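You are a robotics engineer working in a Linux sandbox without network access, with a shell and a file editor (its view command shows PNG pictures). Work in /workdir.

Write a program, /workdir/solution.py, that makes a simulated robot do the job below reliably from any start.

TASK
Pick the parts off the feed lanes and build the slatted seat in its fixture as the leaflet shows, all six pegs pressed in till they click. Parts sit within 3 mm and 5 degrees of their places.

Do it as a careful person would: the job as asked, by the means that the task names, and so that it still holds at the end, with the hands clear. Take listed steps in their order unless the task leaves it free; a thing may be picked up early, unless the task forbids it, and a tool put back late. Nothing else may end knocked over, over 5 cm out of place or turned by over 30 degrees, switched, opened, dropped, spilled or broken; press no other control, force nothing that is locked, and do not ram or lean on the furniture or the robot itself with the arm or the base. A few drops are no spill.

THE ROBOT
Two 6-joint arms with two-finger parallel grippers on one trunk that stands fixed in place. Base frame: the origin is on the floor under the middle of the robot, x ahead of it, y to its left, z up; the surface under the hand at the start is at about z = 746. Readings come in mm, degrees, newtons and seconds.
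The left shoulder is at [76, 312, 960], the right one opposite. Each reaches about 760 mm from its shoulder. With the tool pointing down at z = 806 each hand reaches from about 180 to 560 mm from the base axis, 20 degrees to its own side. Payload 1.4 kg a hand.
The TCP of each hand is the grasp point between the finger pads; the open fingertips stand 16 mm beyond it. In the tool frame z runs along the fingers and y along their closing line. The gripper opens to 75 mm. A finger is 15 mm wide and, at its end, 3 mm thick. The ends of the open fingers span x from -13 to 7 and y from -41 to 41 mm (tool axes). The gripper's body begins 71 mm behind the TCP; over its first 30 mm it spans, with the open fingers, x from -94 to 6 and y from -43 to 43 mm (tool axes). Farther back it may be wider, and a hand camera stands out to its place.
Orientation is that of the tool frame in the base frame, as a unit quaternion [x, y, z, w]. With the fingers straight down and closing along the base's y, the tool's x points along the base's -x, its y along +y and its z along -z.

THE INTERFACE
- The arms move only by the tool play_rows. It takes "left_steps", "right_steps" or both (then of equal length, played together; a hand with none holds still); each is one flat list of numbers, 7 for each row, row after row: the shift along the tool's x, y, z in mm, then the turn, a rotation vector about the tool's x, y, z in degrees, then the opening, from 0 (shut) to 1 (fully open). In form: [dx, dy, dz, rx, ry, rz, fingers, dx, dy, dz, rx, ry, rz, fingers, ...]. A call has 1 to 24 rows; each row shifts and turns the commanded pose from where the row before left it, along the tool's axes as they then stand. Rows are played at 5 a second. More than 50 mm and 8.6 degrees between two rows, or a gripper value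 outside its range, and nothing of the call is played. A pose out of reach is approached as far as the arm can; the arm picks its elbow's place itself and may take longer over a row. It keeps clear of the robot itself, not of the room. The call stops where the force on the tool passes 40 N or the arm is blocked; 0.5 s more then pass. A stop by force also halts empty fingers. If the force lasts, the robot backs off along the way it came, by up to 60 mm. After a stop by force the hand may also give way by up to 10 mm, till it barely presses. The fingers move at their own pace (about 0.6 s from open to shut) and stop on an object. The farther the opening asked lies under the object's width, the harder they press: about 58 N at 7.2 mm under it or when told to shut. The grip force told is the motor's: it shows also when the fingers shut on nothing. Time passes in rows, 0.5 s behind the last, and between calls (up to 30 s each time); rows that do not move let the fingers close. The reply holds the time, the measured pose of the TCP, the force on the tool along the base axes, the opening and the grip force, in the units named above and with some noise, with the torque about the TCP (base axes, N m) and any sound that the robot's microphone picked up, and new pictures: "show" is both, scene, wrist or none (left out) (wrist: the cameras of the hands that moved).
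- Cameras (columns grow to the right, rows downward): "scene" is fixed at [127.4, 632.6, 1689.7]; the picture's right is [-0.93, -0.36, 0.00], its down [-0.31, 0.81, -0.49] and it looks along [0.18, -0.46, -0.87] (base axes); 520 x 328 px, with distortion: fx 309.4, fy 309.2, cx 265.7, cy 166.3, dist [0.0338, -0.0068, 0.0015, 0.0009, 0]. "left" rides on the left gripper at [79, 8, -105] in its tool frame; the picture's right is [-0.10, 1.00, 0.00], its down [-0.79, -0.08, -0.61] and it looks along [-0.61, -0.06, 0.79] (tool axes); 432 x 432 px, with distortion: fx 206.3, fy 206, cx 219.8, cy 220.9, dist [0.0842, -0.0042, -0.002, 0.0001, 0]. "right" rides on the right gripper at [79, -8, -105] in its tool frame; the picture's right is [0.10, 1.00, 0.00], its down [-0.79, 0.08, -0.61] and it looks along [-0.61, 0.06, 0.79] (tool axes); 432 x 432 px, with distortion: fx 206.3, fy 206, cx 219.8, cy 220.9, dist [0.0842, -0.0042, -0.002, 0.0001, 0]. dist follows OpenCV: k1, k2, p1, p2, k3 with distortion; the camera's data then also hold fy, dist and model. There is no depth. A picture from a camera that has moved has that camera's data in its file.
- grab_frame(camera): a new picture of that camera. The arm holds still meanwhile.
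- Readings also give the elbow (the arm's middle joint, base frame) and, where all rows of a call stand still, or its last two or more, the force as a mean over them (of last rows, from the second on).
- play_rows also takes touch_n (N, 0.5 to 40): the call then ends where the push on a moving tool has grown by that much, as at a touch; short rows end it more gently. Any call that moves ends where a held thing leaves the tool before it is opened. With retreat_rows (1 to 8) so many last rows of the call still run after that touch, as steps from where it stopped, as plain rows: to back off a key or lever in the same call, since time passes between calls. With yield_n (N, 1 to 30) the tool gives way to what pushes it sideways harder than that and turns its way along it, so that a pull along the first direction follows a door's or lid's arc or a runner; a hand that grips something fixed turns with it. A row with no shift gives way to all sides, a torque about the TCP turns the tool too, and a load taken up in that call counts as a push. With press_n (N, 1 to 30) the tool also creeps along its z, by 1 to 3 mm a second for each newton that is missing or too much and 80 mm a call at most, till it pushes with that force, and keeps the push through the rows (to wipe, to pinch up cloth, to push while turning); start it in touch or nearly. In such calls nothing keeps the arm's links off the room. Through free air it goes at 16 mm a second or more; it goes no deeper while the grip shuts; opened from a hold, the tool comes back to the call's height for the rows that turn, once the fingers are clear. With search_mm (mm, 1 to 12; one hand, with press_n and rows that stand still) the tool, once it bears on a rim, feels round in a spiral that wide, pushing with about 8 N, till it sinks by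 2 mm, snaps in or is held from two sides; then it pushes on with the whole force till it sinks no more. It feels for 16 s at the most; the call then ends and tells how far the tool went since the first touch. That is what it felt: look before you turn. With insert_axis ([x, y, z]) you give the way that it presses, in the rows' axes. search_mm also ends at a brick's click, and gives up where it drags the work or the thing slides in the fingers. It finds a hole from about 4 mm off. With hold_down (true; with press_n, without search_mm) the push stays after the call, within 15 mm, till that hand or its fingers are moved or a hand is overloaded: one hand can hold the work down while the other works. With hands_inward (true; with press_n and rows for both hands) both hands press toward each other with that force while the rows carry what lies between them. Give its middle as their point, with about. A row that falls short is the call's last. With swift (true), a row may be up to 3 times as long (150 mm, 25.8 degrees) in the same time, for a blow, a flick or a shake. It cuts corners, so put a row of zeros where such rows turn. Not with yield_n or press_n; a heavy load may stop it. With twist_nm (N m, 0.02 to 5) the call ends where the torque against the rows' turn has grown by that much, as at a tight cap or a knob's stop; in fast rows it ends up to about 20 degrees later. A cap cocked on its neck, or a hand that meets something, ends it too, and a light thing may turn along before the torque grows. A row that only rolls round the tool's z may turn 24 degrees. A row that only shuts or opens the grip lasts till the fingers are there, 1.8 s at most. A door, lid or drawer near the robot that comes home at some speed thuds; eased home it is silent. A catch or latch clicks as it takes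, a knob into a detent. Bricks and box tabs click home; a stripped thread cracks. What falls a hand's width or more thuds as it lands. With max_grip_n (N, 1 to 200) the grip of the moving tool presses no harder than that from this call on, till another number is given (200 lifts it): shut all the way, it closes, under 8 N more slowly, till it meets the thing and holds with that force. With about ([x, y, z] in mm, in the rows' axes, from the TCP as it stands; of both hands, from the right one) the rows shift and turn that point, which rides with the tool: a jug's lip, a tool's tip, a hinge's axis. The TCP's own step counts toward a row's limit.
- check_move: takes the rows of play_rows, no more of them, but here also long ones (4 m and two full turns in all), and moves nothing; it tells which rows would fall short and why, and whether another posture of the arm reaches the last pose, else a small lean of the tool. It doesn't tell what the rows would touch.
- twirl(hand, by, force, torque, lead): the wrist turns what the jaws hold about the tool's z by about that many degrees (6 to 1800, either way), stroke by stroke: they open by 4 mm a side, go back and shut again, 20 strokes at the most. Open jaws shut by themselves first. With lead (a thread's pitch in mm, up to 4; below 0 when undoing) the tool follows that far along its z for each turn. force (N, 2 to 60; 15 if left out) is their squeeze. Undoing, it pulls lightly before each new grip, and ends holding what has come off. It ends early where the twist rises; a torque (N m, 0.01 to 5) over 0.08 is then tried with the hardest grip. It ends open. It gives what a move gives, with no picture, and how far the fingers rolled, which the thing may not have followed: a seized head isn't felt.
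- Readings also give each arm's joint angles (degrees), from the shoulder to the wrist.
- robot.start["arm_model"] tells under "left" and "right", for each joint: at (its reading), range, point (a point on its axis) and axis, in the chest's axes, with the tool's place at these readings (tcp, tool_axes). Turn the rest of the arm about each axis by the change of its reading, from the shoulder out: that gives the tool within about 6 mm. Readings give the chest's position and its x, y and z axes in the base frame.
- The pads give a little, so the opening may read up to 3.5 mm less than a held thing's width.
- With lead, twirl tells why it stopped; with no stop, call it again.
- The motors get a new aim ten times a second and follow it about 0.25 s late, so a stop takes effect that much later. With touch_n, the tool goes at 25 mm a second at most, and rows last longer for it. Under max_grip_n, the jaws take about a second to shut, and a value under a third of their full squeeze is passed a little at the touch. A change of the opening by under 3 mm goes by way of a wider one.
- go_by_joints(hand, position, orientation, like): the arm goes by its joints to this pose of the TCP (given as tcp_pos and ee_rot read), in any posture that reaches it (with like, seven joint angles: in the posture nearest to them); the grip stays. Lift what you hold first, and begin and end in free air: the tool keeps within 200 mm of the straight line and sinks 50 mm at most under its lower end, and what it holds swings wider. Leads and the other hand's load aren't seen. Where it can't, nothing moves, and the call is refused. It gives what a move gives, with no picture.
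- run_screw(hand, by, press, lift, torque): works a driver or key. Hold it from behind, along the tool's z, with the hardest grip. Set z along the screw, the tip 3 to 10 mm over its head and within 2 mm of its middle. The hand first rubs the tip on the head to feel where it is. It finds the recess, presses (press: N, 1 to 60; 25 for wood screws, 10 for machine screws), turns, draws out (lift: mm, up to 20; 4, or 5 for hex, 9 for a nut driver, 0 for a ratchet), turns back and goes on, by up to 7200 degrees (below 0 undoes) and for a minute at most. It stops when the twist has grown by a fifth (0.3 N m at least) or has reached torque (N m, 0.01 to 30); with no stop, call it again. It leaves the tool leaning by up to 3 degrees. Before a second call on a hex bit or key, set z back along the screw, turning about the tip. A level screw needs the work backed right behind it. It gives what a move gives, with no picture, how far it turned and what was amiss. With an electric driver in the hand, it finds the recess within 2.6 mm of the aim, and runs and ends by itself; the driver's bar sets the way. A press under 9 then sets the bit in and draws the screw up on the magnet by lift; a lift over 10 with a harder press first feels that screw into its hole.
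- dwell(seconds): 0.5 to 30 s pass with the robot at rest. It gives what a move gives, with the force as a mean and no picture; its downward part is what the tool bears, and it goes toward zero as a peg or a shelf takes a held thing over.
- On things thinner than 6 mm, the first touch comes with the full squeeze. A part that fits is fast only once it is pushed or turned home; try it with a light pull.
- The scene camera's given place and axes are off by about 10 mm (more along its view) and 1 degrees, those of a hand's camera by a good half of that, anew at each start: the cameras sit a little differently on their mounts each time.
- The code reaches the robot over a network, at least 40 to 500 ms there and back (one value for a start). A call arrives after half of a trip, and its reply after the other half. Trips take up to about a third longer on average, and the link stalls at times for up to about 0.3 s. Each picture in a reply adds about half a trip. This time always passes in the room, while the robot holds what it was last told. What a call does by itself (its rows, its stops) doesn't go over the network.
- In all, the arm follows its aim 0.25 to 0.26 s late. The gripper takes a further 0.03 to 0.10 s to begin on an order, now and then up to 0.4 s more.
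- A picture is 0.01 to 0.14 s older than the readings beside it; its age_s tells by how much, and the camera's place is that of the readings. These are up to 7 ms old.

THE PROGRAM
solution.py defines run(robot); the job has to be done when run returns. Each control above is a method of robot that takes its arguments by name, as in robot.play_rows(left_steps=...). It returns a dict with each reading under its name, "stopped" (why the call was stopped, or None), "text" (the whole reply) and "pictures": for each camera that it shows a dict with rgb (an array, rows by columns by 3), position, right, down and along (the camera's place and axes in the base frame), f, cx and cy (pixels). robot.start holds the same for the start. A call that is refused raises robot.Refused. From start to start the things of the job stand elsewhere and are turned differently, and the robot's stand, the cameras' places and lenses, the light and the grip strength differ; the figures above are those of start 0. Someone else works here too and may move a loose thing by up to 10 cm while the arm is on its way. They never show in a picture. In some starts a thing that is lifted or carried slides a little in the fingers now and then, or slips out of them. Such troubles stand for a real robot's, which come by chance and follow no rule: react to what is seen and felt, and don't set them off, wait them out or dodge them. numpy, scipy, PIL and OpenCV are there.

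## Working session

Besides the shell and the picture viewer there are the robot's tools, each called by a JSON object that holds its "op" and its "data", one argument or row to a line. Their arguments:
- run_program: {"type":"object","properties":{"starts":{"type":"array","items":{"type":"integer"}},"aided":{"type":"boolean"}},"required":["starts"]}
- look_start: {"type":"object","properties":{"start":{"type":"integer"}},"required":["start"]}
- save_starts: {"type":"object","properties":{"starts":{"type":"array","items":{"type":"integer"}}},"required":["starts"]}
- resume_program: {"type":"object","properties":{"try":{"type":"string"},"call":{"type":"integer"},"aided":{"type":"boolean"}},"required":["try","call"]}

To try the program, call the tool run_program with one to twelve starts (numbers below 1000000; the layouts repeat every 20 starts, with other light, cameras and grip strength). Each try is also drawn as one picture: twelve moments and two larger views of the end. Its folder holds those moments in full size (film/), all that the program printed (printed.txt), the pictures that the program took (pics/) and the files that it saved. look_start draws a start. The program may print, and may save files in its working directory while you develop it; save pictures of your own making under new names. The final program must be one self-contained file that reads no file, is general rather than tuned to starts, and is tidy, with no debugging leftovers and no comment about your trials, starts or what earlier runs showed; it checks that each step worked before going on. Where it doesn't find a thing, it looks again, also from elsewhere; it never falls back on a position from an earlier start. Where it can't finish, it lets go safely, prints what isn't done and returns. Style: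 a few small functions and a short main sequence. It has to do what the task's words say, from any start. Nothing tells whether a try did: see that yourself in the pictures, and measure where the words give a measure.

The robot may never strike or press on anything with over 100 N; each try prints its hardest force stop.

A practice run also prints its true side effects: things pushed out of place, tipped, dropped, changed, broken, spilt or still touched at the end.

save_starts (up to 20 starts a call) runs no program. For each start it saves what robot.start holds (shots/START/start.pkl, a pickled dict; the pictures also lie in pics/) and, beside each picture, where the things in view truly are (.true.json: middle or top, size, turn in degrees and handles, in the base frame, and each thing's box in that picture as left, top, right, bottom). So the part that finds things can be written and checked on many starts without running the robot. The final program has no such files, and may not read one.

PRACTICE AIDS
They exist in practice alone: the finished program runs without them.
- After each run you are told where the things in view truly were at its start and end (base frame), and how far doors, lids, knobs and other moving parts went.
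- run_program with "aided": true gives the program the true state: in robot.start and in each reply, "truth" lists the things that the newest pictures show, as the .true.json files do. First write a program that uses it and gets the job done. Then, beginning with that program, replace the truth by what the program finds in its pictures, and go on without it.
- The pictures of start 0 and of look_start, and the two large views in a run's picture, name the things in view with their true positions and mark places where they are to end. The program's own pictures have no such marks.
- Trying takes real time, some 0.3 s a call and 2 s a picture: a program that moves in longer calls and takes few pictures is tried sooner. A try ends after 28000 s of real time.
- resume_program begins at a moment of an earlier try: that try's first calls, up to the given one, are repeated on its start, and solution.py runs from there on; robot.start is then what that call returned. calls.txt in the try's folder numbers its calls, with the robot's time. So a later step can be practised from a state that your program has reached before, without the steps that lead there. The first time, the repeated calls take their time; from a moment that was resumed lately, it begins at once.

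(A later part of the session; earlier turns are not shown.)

```bash
cd /workdir; cat src/d_survey.py
```

```text
# ---------------------------------------------------------------- the cell

SLOTS = {"pale slat": [pose(x, 0, 9, rz=90) for x in (-116, 0, 116)],
         "brown slat": [pose(x, 0, 9, rz=90) for x in (-58, 58)],
         "side rail": [pose(0, y, 27) for y in (-90, 90)],
         "cross rail": [pose(x, 0, 31.5, rz=90) for x in (-116, 116)],
         "peg": [pose(x, y, 46) for x in (116, 0, -116) for y in (-90, 90)]}
GROUND = np.array([box(-900, 900, -900, 900, -99, TABLE), box(-151, 151, -160, 160, -99, 0),
                   *(box(x0, x1, *lane, -99, top) for lane in ((-440, -168), (168, 510))
                     for x0, x1, top in ((-171, -146, 70), (-126, -111, 40), (111, 126, 40), (-146, 146, -4)))])
FACES = poses(grid(*[[0]] * 3, (0, 90, 180, 270), [0], [0]))
RIGID = spread(*[1e-3] * 6)
CARRY = 140
JOLTED = spread(2, 1.5, 2, 3, 1, 0.7)
PEG_SPREAD = spread(3, 3, 1.5, 2.5, 2.5, 0.01)
PEG_BODY = np.array([point for point in grid(*[np.linspace(-8, 8, 7)] * 2, np.arange(-39, 5, 2.7))
                     if norm(point[:2]) < (9 if point[2] > -5 else 4.8)])
NUDGES = poses(grid(*[range(-4, 5, 2)] * 2, *[[0]] * 4))


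class Cell:
    """The arms and all that is known to lie on the table."""

    def __init__(self, robot):
        self.robot, self.arms = robot, [Arm(robot, "right"), Arm(robot, "left")]
        self.fixed = [Thing("fixture", FIXTURE, np.eye(4), RIGID), Thing("stand", STAND, np.eye(4), RIGID)]
        self.loose, self.placed, self.rests, self.setbacks = [], [], [], 0

    def things(self, but=None):
        return [thing for thing in self.fixed + self.placed + self.loose if thing is not but]

    def all(self, kind):
        return [thing for thing in self.loose if thing.kind == kind]

    def free_slots(self, kind):
        return [slot for slot in SLOTS[kind] if apart(slot, [thing for thing in self.placed if thing.kind == kind])]

    def missing(self, kind):
        return len(self.all(kind)) < len(self.free_slots(kind))

    def forget(self, thing):
        self.loose = [other for other in self.loose if other is not thing]

    def unclicked(self):
        return [thing for thing in self.placed if thing.kind == "peg" and not thing.clicked]

    def doubt(self, *shape):
        """Random costs that grow with each step that gained nothing, so that a plan that failed is not made again."""
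        return np.random.default_rng(self.setbacks).random(shape) * self.setbacks

    def look(self, arm, reaches=(3, 2, 1.5, 1, 1), view=None):
        """Take a picture, and correct the arm's calibration and the things' poses by it."""
        view = view or arm.view()
        things = self.things() + [arm.load] * bool(arm.load)
        fit(view, [thing for thing in things if thing.kind != "leaflet"], reaches)
        arm.calibration.update(view)
        return view


def apart(at, things, gap=40):
    return all(norm((at - thing.pose)[:3, 3]) > gap for thing in things)


def gaps(boxes, points):
    """The distance from each point to the nearest box, negative inside."""
    beyond = np.maximum(boxes[:, 0] - points[:, None], points[:, None] - boxes[:, 1])
    return (norm(np.maximum(beyond, 0), axis=2) + np.minimum(beyond.max(2), 0)).min(1)


def room(points, things, enough=12):
    """The free space round each point, counted up to what is enough."""
    flat = points.reshape(-1, 3)
    free = np.full(len(flat), float(enough))
    for boxes, at in [*((part[None], np.eye(4)) for part in GROUND), *((t.shape.boxes, t.pose) for t in things)]:
        local = apply(inv(at), flat)
        near = ((local > boxes.min((0, 1)) - enough) & (local < boxes.max((0, 1)) + enough)).all(1)
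        free[near] = np.minimum(free[near], gaps(boxes, local[near]))
    return free.reshape(points.shape[:-1])


def hand_points(arm, opening):
    """Points on the outside of the fingers, the gripper's body and its camera, in the tool frame."""
    points = []
    for z in (16, 12, 7, 1, -6, -14, -23, -32, -38, -44, -54):
        thick = np.interp(-z, (-16, -13, -5, 11, 29, 45, 62), (2.5, 3, 4.3, 7.1, 14.7, 21.3, 23))
        back = np.interp(-z, (-16, -2.5, 10, 26, 38, 44), (-6, -17, -25, -36, -62, -94))
        for x, y in ((7, 0), (7, thick), (back / 2, 0), (back / 2, 0.8 * thick), (back, 0), (back, 0.5 * thick)):
            points += [(x, side * (opening / 2 + y), z) for side in (-1, 1)]
    return np.vstack([points, grid((-94, -60, -27, 6), (-44, -22, 0, 22, 44), (-62, -95, -130)),
                      grid((61, 77, 94), 8 * arm.side + np.array([-15, 0, 15]), (-106, -123, -140))])


def travel(arm, goal):
    """Go up to the carrying height, over, and stop above the goal."""
    here = arm.tool()
    if here[2, 3] < CARRY - 15:
        arm.move(arm.within_reach(raised(here, CARRY - here[2, 3])))
    arm.swing(arm.within_reach(raised(goal, max(CARRY - goal[2, 3], 0))))


def park(arm):
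    goal = arm.calibration.base @ pose(270, 400 * arm.side, 970) @ DOWN
    if norm((goal - arm.tool())[:3, 3]) > 40:
        travel(arm, goal)


def make_way(cell, arm):
    for other in cell.arms:
        if other is not arm:
            park(other)


# ---------------------------------------------------------------- finding the work

def calibrate_mount(arm, pictures):
    """Find the camera's place on the hand from the fingers' outline, which is the same in all pictures."""
    view = View({**pictures[0], "rgb": np.mean([p["rgb"] for p in pictures], axis=0)}, np.eye(4), RIGID)
    shape, steps = finger_shape(arm.opening), np.arange(-12, 12.1, 1.5)
    places = poses(grid(steps, steps, 2 * steps, [0], [0], [0])) @ inv(arm.mount)
    fingers = Thing("fingers", shape, places[rate(view, shape, places, 1.5).argmax()], spread(4, 4, 4, 0.5, 0.5, 0.5), True)
    fit(view, [fingers], (3, 2, 2, 1.5, 1, 1, 1))
    print("mount", twist(inv(fingers.pose)), fingers.support) #D
    arm.calibration.mount = inv(fingers.pose)


def merit(thing):
    return thing.support * thing.samples / (thing.samples + 20)


def best_fit(view, kind, shape, places, cov, blur=1.2, reaches=(3, 2, 1.5, 1, 1), tries=3, scenery=()):
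    """Fit a thing from the best rated of these places in the world, and return the best fit."""
    places, results = inv(view.pose) @ places, []
    for index in np.argsort(-rate(view, shape, places, blur))[:tries]:
        results.append(Thing(kind, shape, places[index], cov, True))
        fit(view, results[-1:], reaches, scenery)
    best = max(results, key=merit)
    return Thing(kind, shape, view.pose @ best.pose, cov, False, best.support, best.samples)


def refind(view, thing, places, cov, scenery):
    """Move the thing to one of these places, if it fits the view clearly better there than where it is."""
    here = view.pose @ view.seen_from(thing)
    stays = best_fit(view, thing.kind, thing.shape, here[None], thing.cov, scenery=scenery)
    moved = best_fit(view, thing.kind, thing.shape, places, cov, scenery=scenery)
    print("  refind", thing.kind, twist(inv(here) @ moved.pose), round(merit(stays), 2), round(merit(moved), 2), "JUMP" * int(merit(moved) > merit(stays) + 0.13)) #D
    if merit(moved) > merit(stays) + 0.13:
        thing.pose, thing.cov = inv(view.pose) @ moved.pose if thing.held else moved.pose, cov


def plate_contrast(view, places):
    """How much brighter the fixture's blocks are than its plate, if it lay at each of these places."""
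    grey = view.smooth.min(2)
    at = lambda points: view.project(apply(inv(view.pose) @ places, points))
    blocks = np.vstack([FIXTURE.boxes.mean(1), grid((-100, -50, 50, 100), (-146, 146), [8])])
    white = sample(cv2.blur(cv2.dilate(grey, np.ones((5, 5))), (5, 5)), at(blocks))
    dark = sample(grey * view.clear, at(grid(range(-120, 121, 40), range(-90, 91, 45), [0])))
    return white.mean(1) - np.where(dark > 0, dark, 130).mean(1)


def spot_fixture(view):
    places = poses(grid(range(250, 560, 10), range(-120, 220, 10), (730, 750, 770), [0], [0], range(-16, 17, 4)))
    score, steps = plate_contrast(view, places), np.arange(-8, 9, 4)
    for _ in range(4):
        best = places[score.argmax()]
        score[norm((places - best)[:, :2, 3], axis=1) < 21] = -np.inf
        near = best @ poses(grid(steps, steps, 2 * steps, steps / 2, steps / 2, steps / 2))
        near = near[np.argsort(-plate_contrast(view, near))[:3000]]
        found = best_fit(view, "fixture", FIXTURE, near, spread(20, 20, 20, 4, 4, 4), 2, (5, 4, 3, 2, 1.5, 1, 1), 4)
        if found.support > 0.66 and found.samples > 150:
            return found.pose
    return None


def find_fixture(arm):
    """Look over the table for the fixture, and put the world frame on it. Returns the view, placed in that frame."""
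    for x, y, z in ((290, 70, 990), (370, 70, 970), (220, 0, 990), (290, 220, 990)):
        arm.swing(pose(x, y * arm.side, z) @ DOWN)
        view = arm.view()
        seen = spot_fixture(view)
        if seen is not None:
            arm.calibration.base = inv(pose(*seen[:2, 3], 750))
            view.pose, view.cov = inv(seen) @ view.pose, spread(1, 1, 1, 0.2, 0.2, 0.2)
            return view
    raise Failed("the fixture was not found")


def calibrate(cell, arm):
    """Find the fixture, and calibrate the arm and its camera on views of it."""
    first, joints, shots = find_fixture(arm), arm.joints, []
    for goal in (pose(-30, 60 * arm.side, 170), pose(-10, 20 * arm.side, 140, rz=-75 * arm.side),
                 pose(-45, 200 * arm.side, 190, rx=15), pose(-45, 120 * arm.side, 150, rx=-15)):
        arm.swing(arm.within_reach(goal @ DOWN))
        shots.append((arm.picture(), arm.joints))
    calibrate_mount(arm, [picture for picture, _ in shots])
    arm.calibration.predict(joints)
    arm.calibration.update(first)
    for shot in shots:
        cell.look(arm, (4, 3, 2, 1.5, 1, 1), arm.view(*shot))


def lowest_edge(shape, at):
    corners = apply(at, shape.corners)
    return corners[np.argsort(corners[:, 2])[:2]]


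def lane_pose(shape, x, y, roll=45):
    """Where a part lies in V-shaped rests whose bottom is at that y."""
    return pose(*[x, y, 20] - lowest_edge(shape, pose(rx=roll)).mean(0), rx=roll)


def in_lane(part):
    """Whether the part lies top up in the rests of a lane."""
    ends = lowest_edge(part.shape, part.pose)
    return abs(ends[:, 2] - 20).max() < 6 and np.ptp(ends[:, 1]) < 15 and abs(part.pose[2, 2] - 0.7) < 0.15


def redness_of(view, part):
    pixels = view.pixels(apply(part.pose, [[x, 0, part.shape.size[2] / 2] for x in range(-70, 71, 10)]))[None]
    return np.median(np.append(sample(view.redness, pixels)[sample(view.clear, pixels) > 0], 0))


def spot_parts(view, side):
    """Fits of all kinds of parts to what this view shows of the lane at that side, each with its score."""
    places, found = grid(range(-12, 13, 6), side * np.arange(170, 540, 2.0)), []
    for kind in ("pale slat", "side rail", "cross rail"):
        trials = np.array([lane_pose(SHAPES[kind], *place) for place in places])
        score = rate(view, SHAPES[kind], inv(view.pose) @ trials, 1.2)
        for _ in range(7):
            best = score.argmax()
            score[abs(places[:, 1] - places[best, 1]) < 20] = -np.inf
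            part = best_fit(view, kind, SHAPES[kind], trials[[best]], spread(4, 3, 3, 1.5, 0.7, 0.7))
            red, (aside, _, depth) = redness_of(view, part), view.seen_from(part)[:3, 3]
            if red > 0.11 and kind == "pale slat":
                part.kind, part.shape = "brown slat", SHAPES["brown slat"]
            if merit(part) > 0.68 and red > 0.01 and (red > 0.11) == (part.kind == "brown slat"):
                found.append((merit(part) - 0.3 * abs(aside) / depth, part))
    return found


def spot_leaflet(view):
    places = poses(grid(range(240, 420, 8), range(-200, 200, 12), [TABLE], [0], [0], range(-18, 19, 6))) @ pose(ry=-63)
    return best_fit(view, "leaflet", LEAFLET, places, spread(2, 10, 10, 4, 1, 2), 3, (6, 4, 3, 2, 1.5, 1))


def covered(view, points, things):
    """Whether one of the points is hidden behind one of the things."""
    points = np.vstack([view.pose[:3, 3], points])
    return any(hidden(thing.shape.boxes, *np.split(apply(inv(thing.pose), points), [1])).any() for thing in things)


def in_sight(view, points, things):
    """Whether the view shows all these points, and from near by."""
    near = norm(points[0] - view.pose[:3, 3]) < 400
    return near and sample(view.clear, view.pixels([points])).min() > 0.9 and not covered(view, points, things)


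def head_missing(view, peg, things):
    """Whether the view shows that there is no peg's head where this one's should be."""
    head = peg.pose[:3, 3] + grid((-3, 3), (-3, 3), [0])
    return sample(view.redness, view.pixels([head])).max() < 0.05 and in_sight(view, head, things)


def landing(view, pixel, gap, things):
    """The first point on the pixel's ray that comes that near to anything."""
    ray = view.pose[:3, 3] + unit(view.rays([pixel])) * np.arange(60, 600, 1.5)[:, None]
    return ray[np.argmax(room(ray, things) < gap)]


def accounted_for(view, mask, things, kinds):
    """Those pixels of the mask in which the nearest thing is of one of these kinds."""
    eye, ends = view.pose[:3, 3], view.pose[:3, 3] + view.rays(np.argwhere(mask)[:, ::-1])
    things = [thing for thing in things if thing.kind != "stand"]
    depths = [free_sight(thing.shape.boxes + np.array([[-2], [2]]) * (thing.kind in kinds),
                         apply(inv(thing.pose), eye), apply(inv(thing.pose), ends)) for thing in things]
    known = mask.copy()
    known[mask] = np.array([False] + [thing.kind in kinds for thing in things])[np.argmin([np.full(len(ends), 900), *depths], 0)]
    return known


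def votes_of(view, colour, things, kinds):
    """A map from -1 to 1 of how much the view has of a colour, which counts little on known things of these kinds."""
    return np.float32(np.where(accounted_for(view, colour * view.clear > 0, things, kinds), 0.25, colour) * view.clear)


def red_cover(view, votes, places):
    """How well a peg at each of these places would fill a red patch of the view."""
    pixels = view.pixels(apply(places, PEG_BODY))
    return sample(votes, pixels).mean(1) * np.sqrt(norm(pixels - pixels.mean(1, keepdims=True), axis=2).mean(1))


def lying_peg(head, maps, things):
    """Search for the pose of a peg that lies with its head about there and best fills the red patches of the views."""
    maps, rng = [pair for pair in maps if in_sight(pair[0], head[None], things)], np.random.default_rng(0)
    places = np.array([pose(*head, rz=turn) @ pose(ry=tilt) for turn in range(0, 360, 6) for tilt in (60, 72, 84)])
    for size in (4, 4, 3, 2, 1, 0):
        free = room(apply(places, [[0, 0, 0], [0, 0, -37]]), things, 16)
        score = sum(red_cover(*pair, places) for pair in maps) - abs(free - [9, 4]) @ [0.15, 0.15]
        steps = size * rng.normal(size=(400, 6)) * [1, 1, 1, 2, 2, 0]
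        places = np.tile(places[np.argsort(-score)[:20]], (20, 1, 1)) @ poses(steps)
    return places[:3]


def spot_pegs(view, votes, maps, things):
    """Fits of a standing or lying peg to each dark red patch of the view that the things do not account for."""
    red, pegs = np.uint8((votes > 0.42) & (view.smooth[..., 1] < 140)), []
    thickness = cv2.GaussianBlur(cv2.distanceTransform(red, cv2.DIST_L2, 5), (0, 0), 1.5)
    for pixel in np.argwhere((thickness > 1) & (thickness == cv2.dilate(thickness, np.ones((15, 15)))))[:, ::-1]:
        hit, standing, fits = landing(view, pixel, 0, things)[None], view.on_level([pixel], TABLE + 40)[0], []
        if norm(standing - view.pose[:3, 3]) > 400:
            continue
        if not covered(view, standing, things) and room(standing - [0, 0, 30], things) > 2:
            fits.append(best_fit(view, "peg", PEG, pose(*standing) @ NUDGES, PEG_SPREAD, scenery=things))
        printed = any(gaps(t.shape.boxes, apply(inv(t.pose), hit)) < 4 for t in things if t.kind == "leaflet")
        if not printed and not any(merit(peg) > 0.6 for peg in fits):
            places = lying_peg(landing(view, pixel, 9, things), maps, things)
            fits.append(best_fit(view, "peg", PEG, places, PEG_SPREAD / 3, scenery=things))
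        pegs += sorted(((merit(peg) * (0.85 + 0.15 * peg.pose[2, 2]), peg) for peg in fits), key=lambda fit: fit[0])[-1:]
    return pegs


def add_pegs(cell, views, least):
    """Add the missing pegs, as far as these views show them with at least that score and agree on them."""
    things = cell.things()
    maps = [(view, votes_of(view, np.clip(view.redness / 0.06 - 1, -1, 1), things, ("brown slat", "peg"))) for view in views]
    for score, peg in sorted((fit for pair in maps for fit in spot_pegs(*pair, maps, things)), key=lambda fit: -fit[0]):
        new = apart(peg.pose, [other for other in cell.things() if other.kind == "peg"], 14)
        if score > least and new and cell.missing("peg") and not any(head_missing(view, peg, cell.things()) for view in views):
            cell.loose.append(peg)
            print("peg", round(score, 2), twist(peg.pose)) #D


def wood_votes(maps, points):
    return sum(sample(votes, view.pixels(points)) for view, votes in maps)


def wood_cover(shape, places, maps, body):
    """How well a part at each of these places would fill a strip of wood, up to that strip's ends."""
    beyond = wood_votes(maps, apply(places, grid((-0.6, -0.54, 0.54, 0.6), [0], [0]) * shape.size))
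    return wood_votes(maps, apply(places, body)).mean(1) - 0.3 * beyond.clip(0).mean(1)


def stray_places(shape, maps, things, rng, count=30000):
    """Random poses of a part that run through spots where the views agree on wood, the best first."""
    spots = grid(range(-200, 300, 8), range(-480, 560, 8), range(0, 90, 10))
    spots = spots[np.argsort(-wood_votes(maps, spots.reshape(-1, 9, 3)).ravel())[:3000]]
    spots = rng.choice(spots[np.argsort(room(spots, things) < 4, kind="stable")[:600]], count)
    places = poses(np.c_[spots, np.zeros((count, 2)), rng.uniform(0, 180, count)])
    places = places @ poses(rng.normal(size=(count, 6)) * [0, 0, 0, 0, 8, 0])
    places = places @ poses(rng.uniform(-1, 1, (count, 6)) * [120, 0, 0, 180, 0, 0])
    return places[np.argsort(-wood_cover(shape, places, maps, grid(np.linspace(-120, 120, 8), [0], [0])))]


def narrow_down(shape, places, maps, things, rng, sizes, count):
    """Search on from the best of these places, in ever smaller random steps, for the poses that suit the views."""
    body = grid(np.linspace(-0.47, 0.47, 10), (-0.35, 0.35), (-0.3, 0.3)) * shape.size
    for size in sizes:
        steps = size * rng.normal(size=(count, 6)) * [4, 0.7, 0.9, 3, 0.5, 0.4]
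        places = np.vstack([places, rng.choice(places, count) @ poses(steps)])
        free = room(apply(places, body), things)
        score = (wood_cover(shape, places, maps, body) + 0.5 * free.clip(max=0).mean(1) - 0.03 * free.min(1).clip(5)
                 + sum(rate(view, shape, inv(view.pose) @ places, 1 + size / 2, 50) for view, _ in maps))
        places = places[np.argsort(-score)[:count // 30]]
    return places


def fit_to_views(kind, at, views, things):
    """Fit a part to all these views. Returns the evidence for it, and the part."""
    part, fits = Thing(kind, SHAPES[kind], at, JOLTED), []
    for view in views * 2:
        fits.append(Thing(kind, part.shape, inv(view.pose) @ part.pose, part.cov + JOLTED / 6, True))
        fit(view, fits[-1:], scenery=things)
        part.pose, part.cov = view.pose @ fits[-1].pose, fits[-1].cov
    matched, part.samples = np.sum([(one.matched, one.samples) for one in fits[len(views):]], axis=0)
    part.support = matched / (part.samples + 1)
    sunk = (room(apply(part.pose, part.shape.corners), things) + 1.5).clip(max=0).sum()
    return matched - 0.4 * part.samples + 5 * sunk, part


def spot_stray(kind, views, things, rng):
    """The best fit of a part, in any pose, to wood that the things do not account for."""
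    maps = [(view, votes_of(view, view.wooden, things, [*SLOTS, "leaflet"])) for view in views]
    places = stray_places(SHAPES[kind], maps, things, rng)[:2000]
    middles = places[None, :, :3, 3]
    maps.sort(key=lambda pair: norm(middles - pair[0].pose[:3, 3]) / (sample(pair[0].clear, pair[0].pixels(middles)).mean() + 0.1))
    line = narrow_down(SHAPES[kind], places, maps[:4], things, rng, (4, 4, 3), 900)[0]
    places = line @ poses(grid(range(-90, 91, 4), [0], [0], (-20, -10, 0, 10, 20), [0], [0]))
    fits = [fit_to_views(kind, at, [view for view, _ in maps[:4]], things) for face in FACES
            for at in narrow_down(SHAPES[kind], places @ face, maps[:4], things, rng, (2, 2, 1, 1), 240)[::4]]
    print("stray", kind, [int(fit[0]) for fit in fits], *[(twist(p.pose), round(merit(p), 2)) for p in [max(fits, key=lambda fit: fit[0])[1]]]) #D
    return max(fits, key=lambda fit: fit[0])[1]


def add_stray(cell, kind, views, least):
    """Search the views for a part that lies astray, look down on both its ends, and add it if all the views agree."""
    rng = np.random.default_rng(cell.setbacks)
    part = spot_stray(kind, views, cell.things(), rng)
    if merit(part) < 0.35:
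        return
    for x, y, _ in apply(part.pose, [[-90, 0, 0], [90, 0, 0]]):
        arm = cell.arms[int(part.pose[1, 3] > -50)]
        make_way(cell, arm)
        travel(arm, pose(x + 15, y, CARRY + 10) @ DOWN)
        views = views + [cell.look(arm)]
    part = spot_stray(kind, views, cell.things(), rng)
    print("! stray", kind, twist(part.pose), merit(part), _true(cell, part)) #D
    if merit(part) > least:
        cell.loose.append(part)


def survey(cell, arm, shift):
    """Look over the arm's feed lane and add the parts in it, then look over its half of the table. Returns the views."""
    make_way(cell, arm)
    views = []
    for y in (335, 215, 50) if arm.side > 0 else (-370, -270, -90):
        travel(arm, pose(-45 + shift, y + shift, 190, rx=15) @ DOWN)
        views.append(cell.look(arm, (4, 3, 2, 1.5, 1, 1)))
    parts = [fit for view in views[:2] for fit in spot_parts(view, arm.side)] if any(map(cell.missing, SHAPES)) else []
    for score, part in sorted(parts, key=lambda fit: -fit[0]):
        if apart(part.pose, cell.loose) and cell.missing(part.kind):
            cell.loose.append(part)
            cell.rests.append(lowest_edge(part.shape, part.pose)[:, 1].mean())
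            print("part", part.kind, round(score, 2), round(merit(part), 2), twist(part.pose), cell.rests[-1]) #D
    for x, y, turn, lean in ((170, 90, 0, 20), (170, 270, 0, 20), (215, 270, 100, 0)):
        travel(arm, pose(x + shift, (y - 2 * shift) * arm.side, 150, rz=turn * arm.side) @ DOWN @ pose(ry=-lean))
        views.append(cell.look(arm, (5, 4, 3, 2, 1.5, 1, 1)))
    return views


def take_stock(cell):
    """Find all that is still to be built in, looking again from elsewhere while something is missing."""
    for shift, least in ((0, 0.52), (25, 0.48), (-25, 0.42)):
        if not any(map(cell.missing, SLOTS)):
            return
        views = [view for arm in cell.arms for view in survey(cell, arm, shift)]
        if not cell.all("leaflet"):
            leaflet = max(map(spot_leaflet, views[3::6]), key=merit)
            cell.loose += [leaflet] * int(merit(leaflet) > 0.5)
            print("leaflet", twist(leaflet.pose @ pose(ry=63)), merit(leaflet)) #D
        for kind in filter(cell.missing, SHAPES):
            add_stray(cell, kind, views, least + 0.18)
        if cell.missing("peg"):
            add_pegs(cell, views, least)
        print("stock", [len(cell.all(kind)) - len(cell.free_slots(kind)) for kind in SLOTS]) #D
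```

```bash
cd /workdir; cat src/e_hold.py src/f_parts.py
```

```text
# ---------------------------------------------------------------- taking and holding

TOO_AWKWARD = 25
SLIDES = poses(grid(range(-12, 13, 3), [0], range(-9, 10, 3), [0], range(-15, 16, 3), [0]))


def strain(arm, tools, opening):
    """A cost that grows as these tool poses, or those a little above them, near the arm's limits."""
    slack = np.minimum(arm.slack(tools, opening), arm.slack(raised(tools, 35)))
    return 10 * np.exp(-np.maximum(slack, -9) / 3)


def awkwardness(arm, tools, opening, things):
    """The strain at each of these tool poses, plus a cost that grows as the hand nears one of the things."""
    cost, hand = strain(arm, tools, opening), hand_points(arm, opening)
    reached = cost < 30
    for chunk in np.array_split(np.argwhere(reached), reached.sum() // 300 + 1):
        index = tuple(chunk.T)
        cost[index] += 18 * np.exp(-np.maximum(room(apply(tools[index], hand), things).min(1), -5) / 2.1)
    return np.where(reached, cost, 200)


def cheapest(costs):
    return np.unravel_index(costs.argmin(), costs.shape)


def in_grip(arm, *sigma):
    """The covariance of the load, from its spreads along and about the tool's axes."""
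    back = adjoint(inv(arm.held()))
    return back @ spread(*sigma) @ back.T


def check_load(cell, arm):
    """Look, and return where the held thing is. It may have slid in the fingers."""
    view, load = arm.view(), arm.load
    load.cov = load.cov + in_grip(arm, 0.4, 0.1, 0.4, 0.7, 0.5, 0.2)
    tool = view.pose @ inv(arm.mount)
    refind(view, load, tool @ SLIDES @ arm.held(), in_grip(arm, 2, 0.5, 2, 3, 2, 1), cell.things())
    return cell.look(arm, view=view).pose @ load.pose


def lift(cell, arm, thing, held, sigma):
    """Lift the thing that the fingers have shut on, and see how it lies in them."""
    cell.loose.remove(thing)
    arm.load = Thing(thing.kind, thing.shape, inv(arm.mount) @ held, RIGID, True)
    arm.load.cov = in_grip(arm, *sigma)
    arm.move(raised(arm.tool(), 15), speed=6)
    arm.move(arm.within_reach(raised(arm.tool(), 70)))
    check_load(cell, arm)


def release(arm, things, height):
    """Open the fingers, add what they held to these things, and lift the hand that high off it."""
    thing, arm.load = Thing(arm.load.kind, arm.load.shape, arm.carried(), spread(1, 1, 2, 2, 1.5, 0.5)), None
    things.append(thing)
    back_off(arm, height)
    return thing


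def back_off(arm, height):
    arm.grip(arm.opening + 10)
    arm.move(backed(arm.tool(), 20), speed=7)
    arm.move(arm.within_reach(raised(arm.tool(), height - 20)))


# ---------------------------------------------------------------- slats and rails

GRASPS = grid((0, 90, -90, 180), (0, 180), (38, 0, -38), (0, 10, -10, 20, -20, 35, -35), (0, 5, -5, 10, -10))
FROM_TOP = GRASPS[:, 0] == 0
GRASP_COSTS = abs(GRASPS - [0, 0, 38, 0, 0]) @ [1 / 15, 0, 1 / 30, 1 / 8, 0] + (GRASPS[:, 4] / 7) ** 2
ASIDES = poses(grid([0], (0, 4, -4), *[[0]] * 4))
JOLTS = poses(grid((-3, 0, 3), range(-6, 7, 3), range(-12, 13, 4), (-6, 0, 6), (-4, -2, 0, 2, 4), [0]))
SEATED = spread(0.4, 0.4, 0.3, 0.3, 0.1, 0.15)


def grasps_of(shape):
    """The tool's poses in a part's frame: on each of its faces, either way round, shifted along, pitched and rolled."""
    grasps = []
    for face, turn, offset, pitch, roll in GRASPS:
        width, height = shape.size[:0:-1] if face % 180 else shape.size[1:]
        pads = pose(-offset, 0, (height + width * np.radians(abs(roll))) / 2 - 6.5) @ DOWN @ pose(ry=pitch) @ pose(rx=roll)
        grasps.append(backed(pose(rx=face) @ pose(rz=turn) @ pads, 8))
    return np.array(grasps)


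def width_in(shape, grasp):
    return shape.size[abs(grasp[:3, 1]).argmax()]


def grasp_costs(arm, shape, places, these, things, asides=ASIDES):
    """What it costs to have the open hand on a part, for each of its places and each of these grasps."""
    grasps = grasps_of(shape)[these]
    tools, costs = places[:, None, None] @ grasps[:, None] @ asides, np.zeros((len(places), len(grasps)))
    for width in shape.size[1:]:
        alike = [width_in(shape, grasp) == width for grasp in grasps]
        costs[:, alike] = awkwardness(arm, tools[:, alike], width + 14, things).min(2)
    return costs


def seat_costs(cell, arm, tools, width):
    """What it costs to work a part into its slot at each of these tool poses, which needs some play all round."""
    play = np.minimum(arm.slack(tools, width), 18)
    return awkwardness(arm, tools, width + 10, cell.fixed + cell.placed) + 0.3 * (18 - play)


def next_part(cell, kind):
    """Share out the loose parts of this kind to the free slots. Returns the first job: cost, arm, part, grasp, slot."""
    parts, grasps = cell.all(kind), grasps_of(SHAPES[kind])[FROM_TOP]
    slots = np.array([[slot, slot @ pose(rz=180)] for slot in cell.free_slots(kind)])
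    places = np.array([part.pose for part in parts])
    picks = np.stack([grasp_costs(arm, SHAPES[kind], places, FROM_TOP, cell.things()) for arm in cell.arms], 1)
    seats = np.stack([seat_costs(cell, arm, slots[:, :, None] @ grasps, SHAPES[kind].size[1]) for arm in cell.arms], 2)
    costs = picks[:, None, None] + seats + GRASP_COSTS[FROM_TOP] + cell.doubt(2, len(grasps))
    least = costs.min((2, 3, 4))
    part, slot = min(zip(*linear_sum_assignment(least)), key=lambda job: (in_lane(parts[job[0]]), least[job]))
    way, arm, grasp = cheapest(costs[part, slot])
    print("plan", least[linear_sum_assignment(least)], cell.arms[arm].name, twist(parts[part].pose), twist(slots[slot, way])[[0, 1, 5]], GRASPS[FROM_TOP][grasp], picks[part, arm, grasp].round(1)) #D
    return least[part, slot], cell.arms[arm], parts[part], grasps[grasp], slots[slot, way]


def ease_in(cell, arm, tool, opening):
    """Shift the tool aside a little, so that the open fingers pass between the part and its neighbours."""
    shifts = grid([0], range(-5, 6), *[[0]] * 4)
    free = room(apply(tool @ poses(shifts), hand_points(arm, opening)), cell.things(), 5).min(1)
    return tool @ pose(*shifts[np.argmax(free - abs(shifts[:, 1]) / 10)])


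def look_at_part(cell, arm, part):
    """Look at a part from near by, and make sure that it still lies as it was seen."""
    part.cov = part.cov + spread(1, 1, 1, 0.5, 0.2, 0.2)
    view = cell.look(arm)
    if merit(part) < 0.7 or not in_lane(part):
        refind(view, part, part.pose @ JOLTS, JOLTED, cell.things(part))
        cell.look(arm)
    if merit(part) < 0.45:
        cell.forget(part)
        raise Failed(f"a {part.kind} is no longer where it was seen")


def pick_part(cell, arm, part, grasp):
    width = width_in(part.shape, grasp)
    make_way(cell, arm)
    arm.fingers = (width + 14) / 75
    if norm(twist(inv(arm.tool()) @ backed(part.pose @ grasp, 70))) > 50:
        travel(arm, backed(part.pose @ grasp, 50))
    for gap in (60, 26):
        arm.settle(arm.within_reach(backed(part.pose @ grasp, gap)), 2.5)
        look_at_part(cell, arm, part)
    tool = ease_in(cell, arm, part.pose @ grasp, width + 14)
    arm.settle(backed(tool, 20), 1)
    arm.move(backed(tool, 8), speed=6)
    arm.settle(tool, 1.2, most=5)
    print("at grasp", twist(inv(tool) @ arm.tool())) #D
    arm.grip(0)
    print("opening", arm.opening) #D
    if abs(arm.opening - width) > 5:
        cell.forget(part)
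        raise Failed(f"the fingers missed the {part.kind}")
    held = twist(inv(arm.tool()) @ part.pose @ grasp) * [1, 0, 1, 0, 1, 0]
    lift(cell, arm, part, pose(*held) @ inv(grasp), (1, 0.5, 1, 2.5, 0.7, 0.7))
    print("in hand", twist(arm.held() @ grasp)) #D


def under_grip(arm, at):
    """The frame of a part at this pose, moved along it to where the fingers hold it."""
    return at @ pose(inv(arm.held())[0, 3])


def seat_miss(arm, slot):
    return twist(inv(under_grip(arm, slot)) @ under_grip(arm, arm.carried()))


def bear_down(arm, slot, axis=0, push=0):
    """Press the held part down and toward the middle of its slot, or along one axis that far past the middle."""
    aim = seat_miss(arm, slot) * [-0.7, -0.7, 1, 0, 0, -0.7] - [0, 0, 14, 0, 0, 0]
    aim[axis] = push or aim[axis]
    frame = under_grip(arm, slot)
    arm.press(arm.holding(frame @ pose(*aim) @ inv(frame) @ slot), speed=4)
    print("  bear", axis, push, seat_miss(arm, slot), arm.force) #D
    return seat_miss(arm, slot)


def stroke(arm, slot, axis, past):
    """Slide the held part along an axis, till it is so far past the middle of its slot. False if it meets a stop."""
    for push in (6, 13, 20):
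        miss = bear_down(arm, slot, axis, past + push * np.sign(past))
        if miss[axis] / past > 1 or miss[2] < 0.5:
            return True
    return False


def work_in(arm, slot):
    """Slide the held part to and fro over its slot, till it has dropped in or meets stops on all sides."""
    first, stops = int(arm.load.kind != "side rail"), 0
    for k in range(12):
        axis, miss = (first + k // 2) % 2, seat_miss(arm, slot)
        if miss[2] < 0.5 or stops == 4:
            break
        way = -way if k % 2 else -np.sign(miss[axis])
        stops = 0 if stroke(arm, slot, axis, way * (2 + k / 4)) else stops + 1
    arm.relax()


def set_on(cell, arm, slot):
    """Bring the held part over its slot, looking twice, and lower it onto the slot's rim."""
    rim = 19 if arm.load.kind == "cross rail" else 10
    aside = -1.5 * np.sign(slot[0, 3]) * (arm.load.kind == "pale slat")
    at = lambda height: arm.holding(pose(aside, 0, height) @ slot)
    for height in (50, 30):
        arm.settle(arm.within_reach(at(height)), 2)
        check_load(cell, arm)
    arm.move(at(rim + 9))
    arm.settle(at(rim + 4), 1)
    print("hover", seat_miss(arm, slot)) #D
    if _variant(cell): return _search(arm, slot) #D
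    arm.press(at(rim - 12))
    print("down", seat_miss(arm, slot), arm.force) #D


def seat_part(cell, arm, slot):
    """Work the held part into its slot, let go of it, and see that it lies there."""
    for _ in range(3):
        set_on(cell, arm, slot)
        work_in(arm, slot)
        print("relaxed", seat_miss(arm, slot), arm.force) #D
        if seat_miss(arm, slot)[2] < 3 or twist(inv(slot) @ check_load(cell, arm))[2] < 3:
            break
        print("retry", arm.load.kind, twist(slot)[:2]) #D
        arm.move(raised(arm.tool(), 30), speed=6)
    else:
        raise Failed(f"a {arm.load.kind} does not go into its place")
    part = release(arm, cell.placed, 90)
    view = cell.look(arm)
    print("seen", twist(inv(slot) @ part.pose), merit(part)) #D
    part.pose, part.cov = slot, SEATED
    refind(view, part, raised(slot, 8) @ JOLTS, JOLTED, cell.things(part))
    print("placed", part.kind, twist(inv(slot) @ part.pose), merit(part), _true(cell, part)) #D
    if abs(apply(part.pose, part.shape.corners) - apply(slot, part.shape.corners)).max() > 3.5:
        cell.placed.remove(part)
        cell.loose.append(part)
        raise Failed(f"a {part.kind} does not lie in its place")


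def free_rests(cell, shape, things):
    """The poses that a part can have in the lanes' free rests, each with a cost for the turning that is then left."""
    goals = np.array([lane_pose(shape, 0, y, roll) @ pose(rz=turn)
                      for y in cell.rests for roll in (45, -45, 135, -135) for turn in (0, 180)])
    goals, plain = goals[[apart(goal, things) for goal in goals]], (GRASPS[:, 2:4] == [38, 0]).all(1)
    later = [grasp_costs(arm, shape, goals, plain, things) + 8 * GRASP_COSTS[plain] for arm in cell.arms]
    return goals, np.min(later, axis=(0, 2))


def put_down_part(cell, arm):
    """Lay the held part into free rests of a lane, with its top as far up as the hand can turn it."""
    goals, costs = free_rests(cell, arm.load.shape, cell.things())
    costs += awkwardness(arm, arm.holding(goals), arm.opening + 10, cell.things()) + cell.doubt(len(goals))
    goal = goals[np.argmin(costs + norm(goals - arm.carried(), axis=(1, 2)) / 200)]
    print("put down", costs.min(), twist(goal)) #D
    travel(arm, arm.holding(goal))
    arm.settle(arm.within_reach(arm.holding(raised(goal, 55))), 2)
    check_load(cell, arm)
    arm.settle(arm.holding(raised(goal, 20)), 1.5)
    arm.move(arm.holding(raised(goal, -6)), speed=4)
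    part = release(arm, cell.loose, 70)
    look_at_part(cell, arm, part)


def move_part(cell, part):
    """Take a part that cannot be brought into its slot as it lies, and lay it down a better way."""
    (goals, later), plans = free_rests(cell, part.shape, cell.things(part)), []
    for arm in cell.arms:
        picks = grasp_costs(arm, part.shape, part.pose[None], slice(None), cell.things())[0]
        these = np.flatnonzero(picks < 3 * TOO_AWKWARD)
        puts = grasp_costs(arm, part.shape, goals, these, cell.things(part), ASIDES[:1])
        costs = (picks + GRASP_COSTS + cell.doubt(len(GRASPS)))[these] + (puts + later[:, None]).min(0)
        plans += [(cost, arm, grasp) for cost, grasp, put in zip(costs, these, puts.min(0)) if put < 3 * TOO_AWKWARD]
    if not plans:
        raise Failed(f"a {part.kind} lies where the hands cannot take it")
    cost, arm, grasp = min(plans, key=lambda plan: plan[0])
    print("move part", cost, arm.name, GRASPS[grasp]) #D
    pick_part(cell, arm, part, grasps_of(part.shape)[grasp])
    put_down_part(cell, arm)


def fit_part(cell, kind):
    cost, arm, part, grasp, slot = next_part(cell, kind)
    if cost > 2 * TOO_AWKWARD:
        return move_part(cell, part)
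    pick_part(cell, arm, part, grasp)
    _trouble(cell, arm, slot) #D
    travel(arm, arm.holding(slot))
    seat_part(cell, arm, slot)
```

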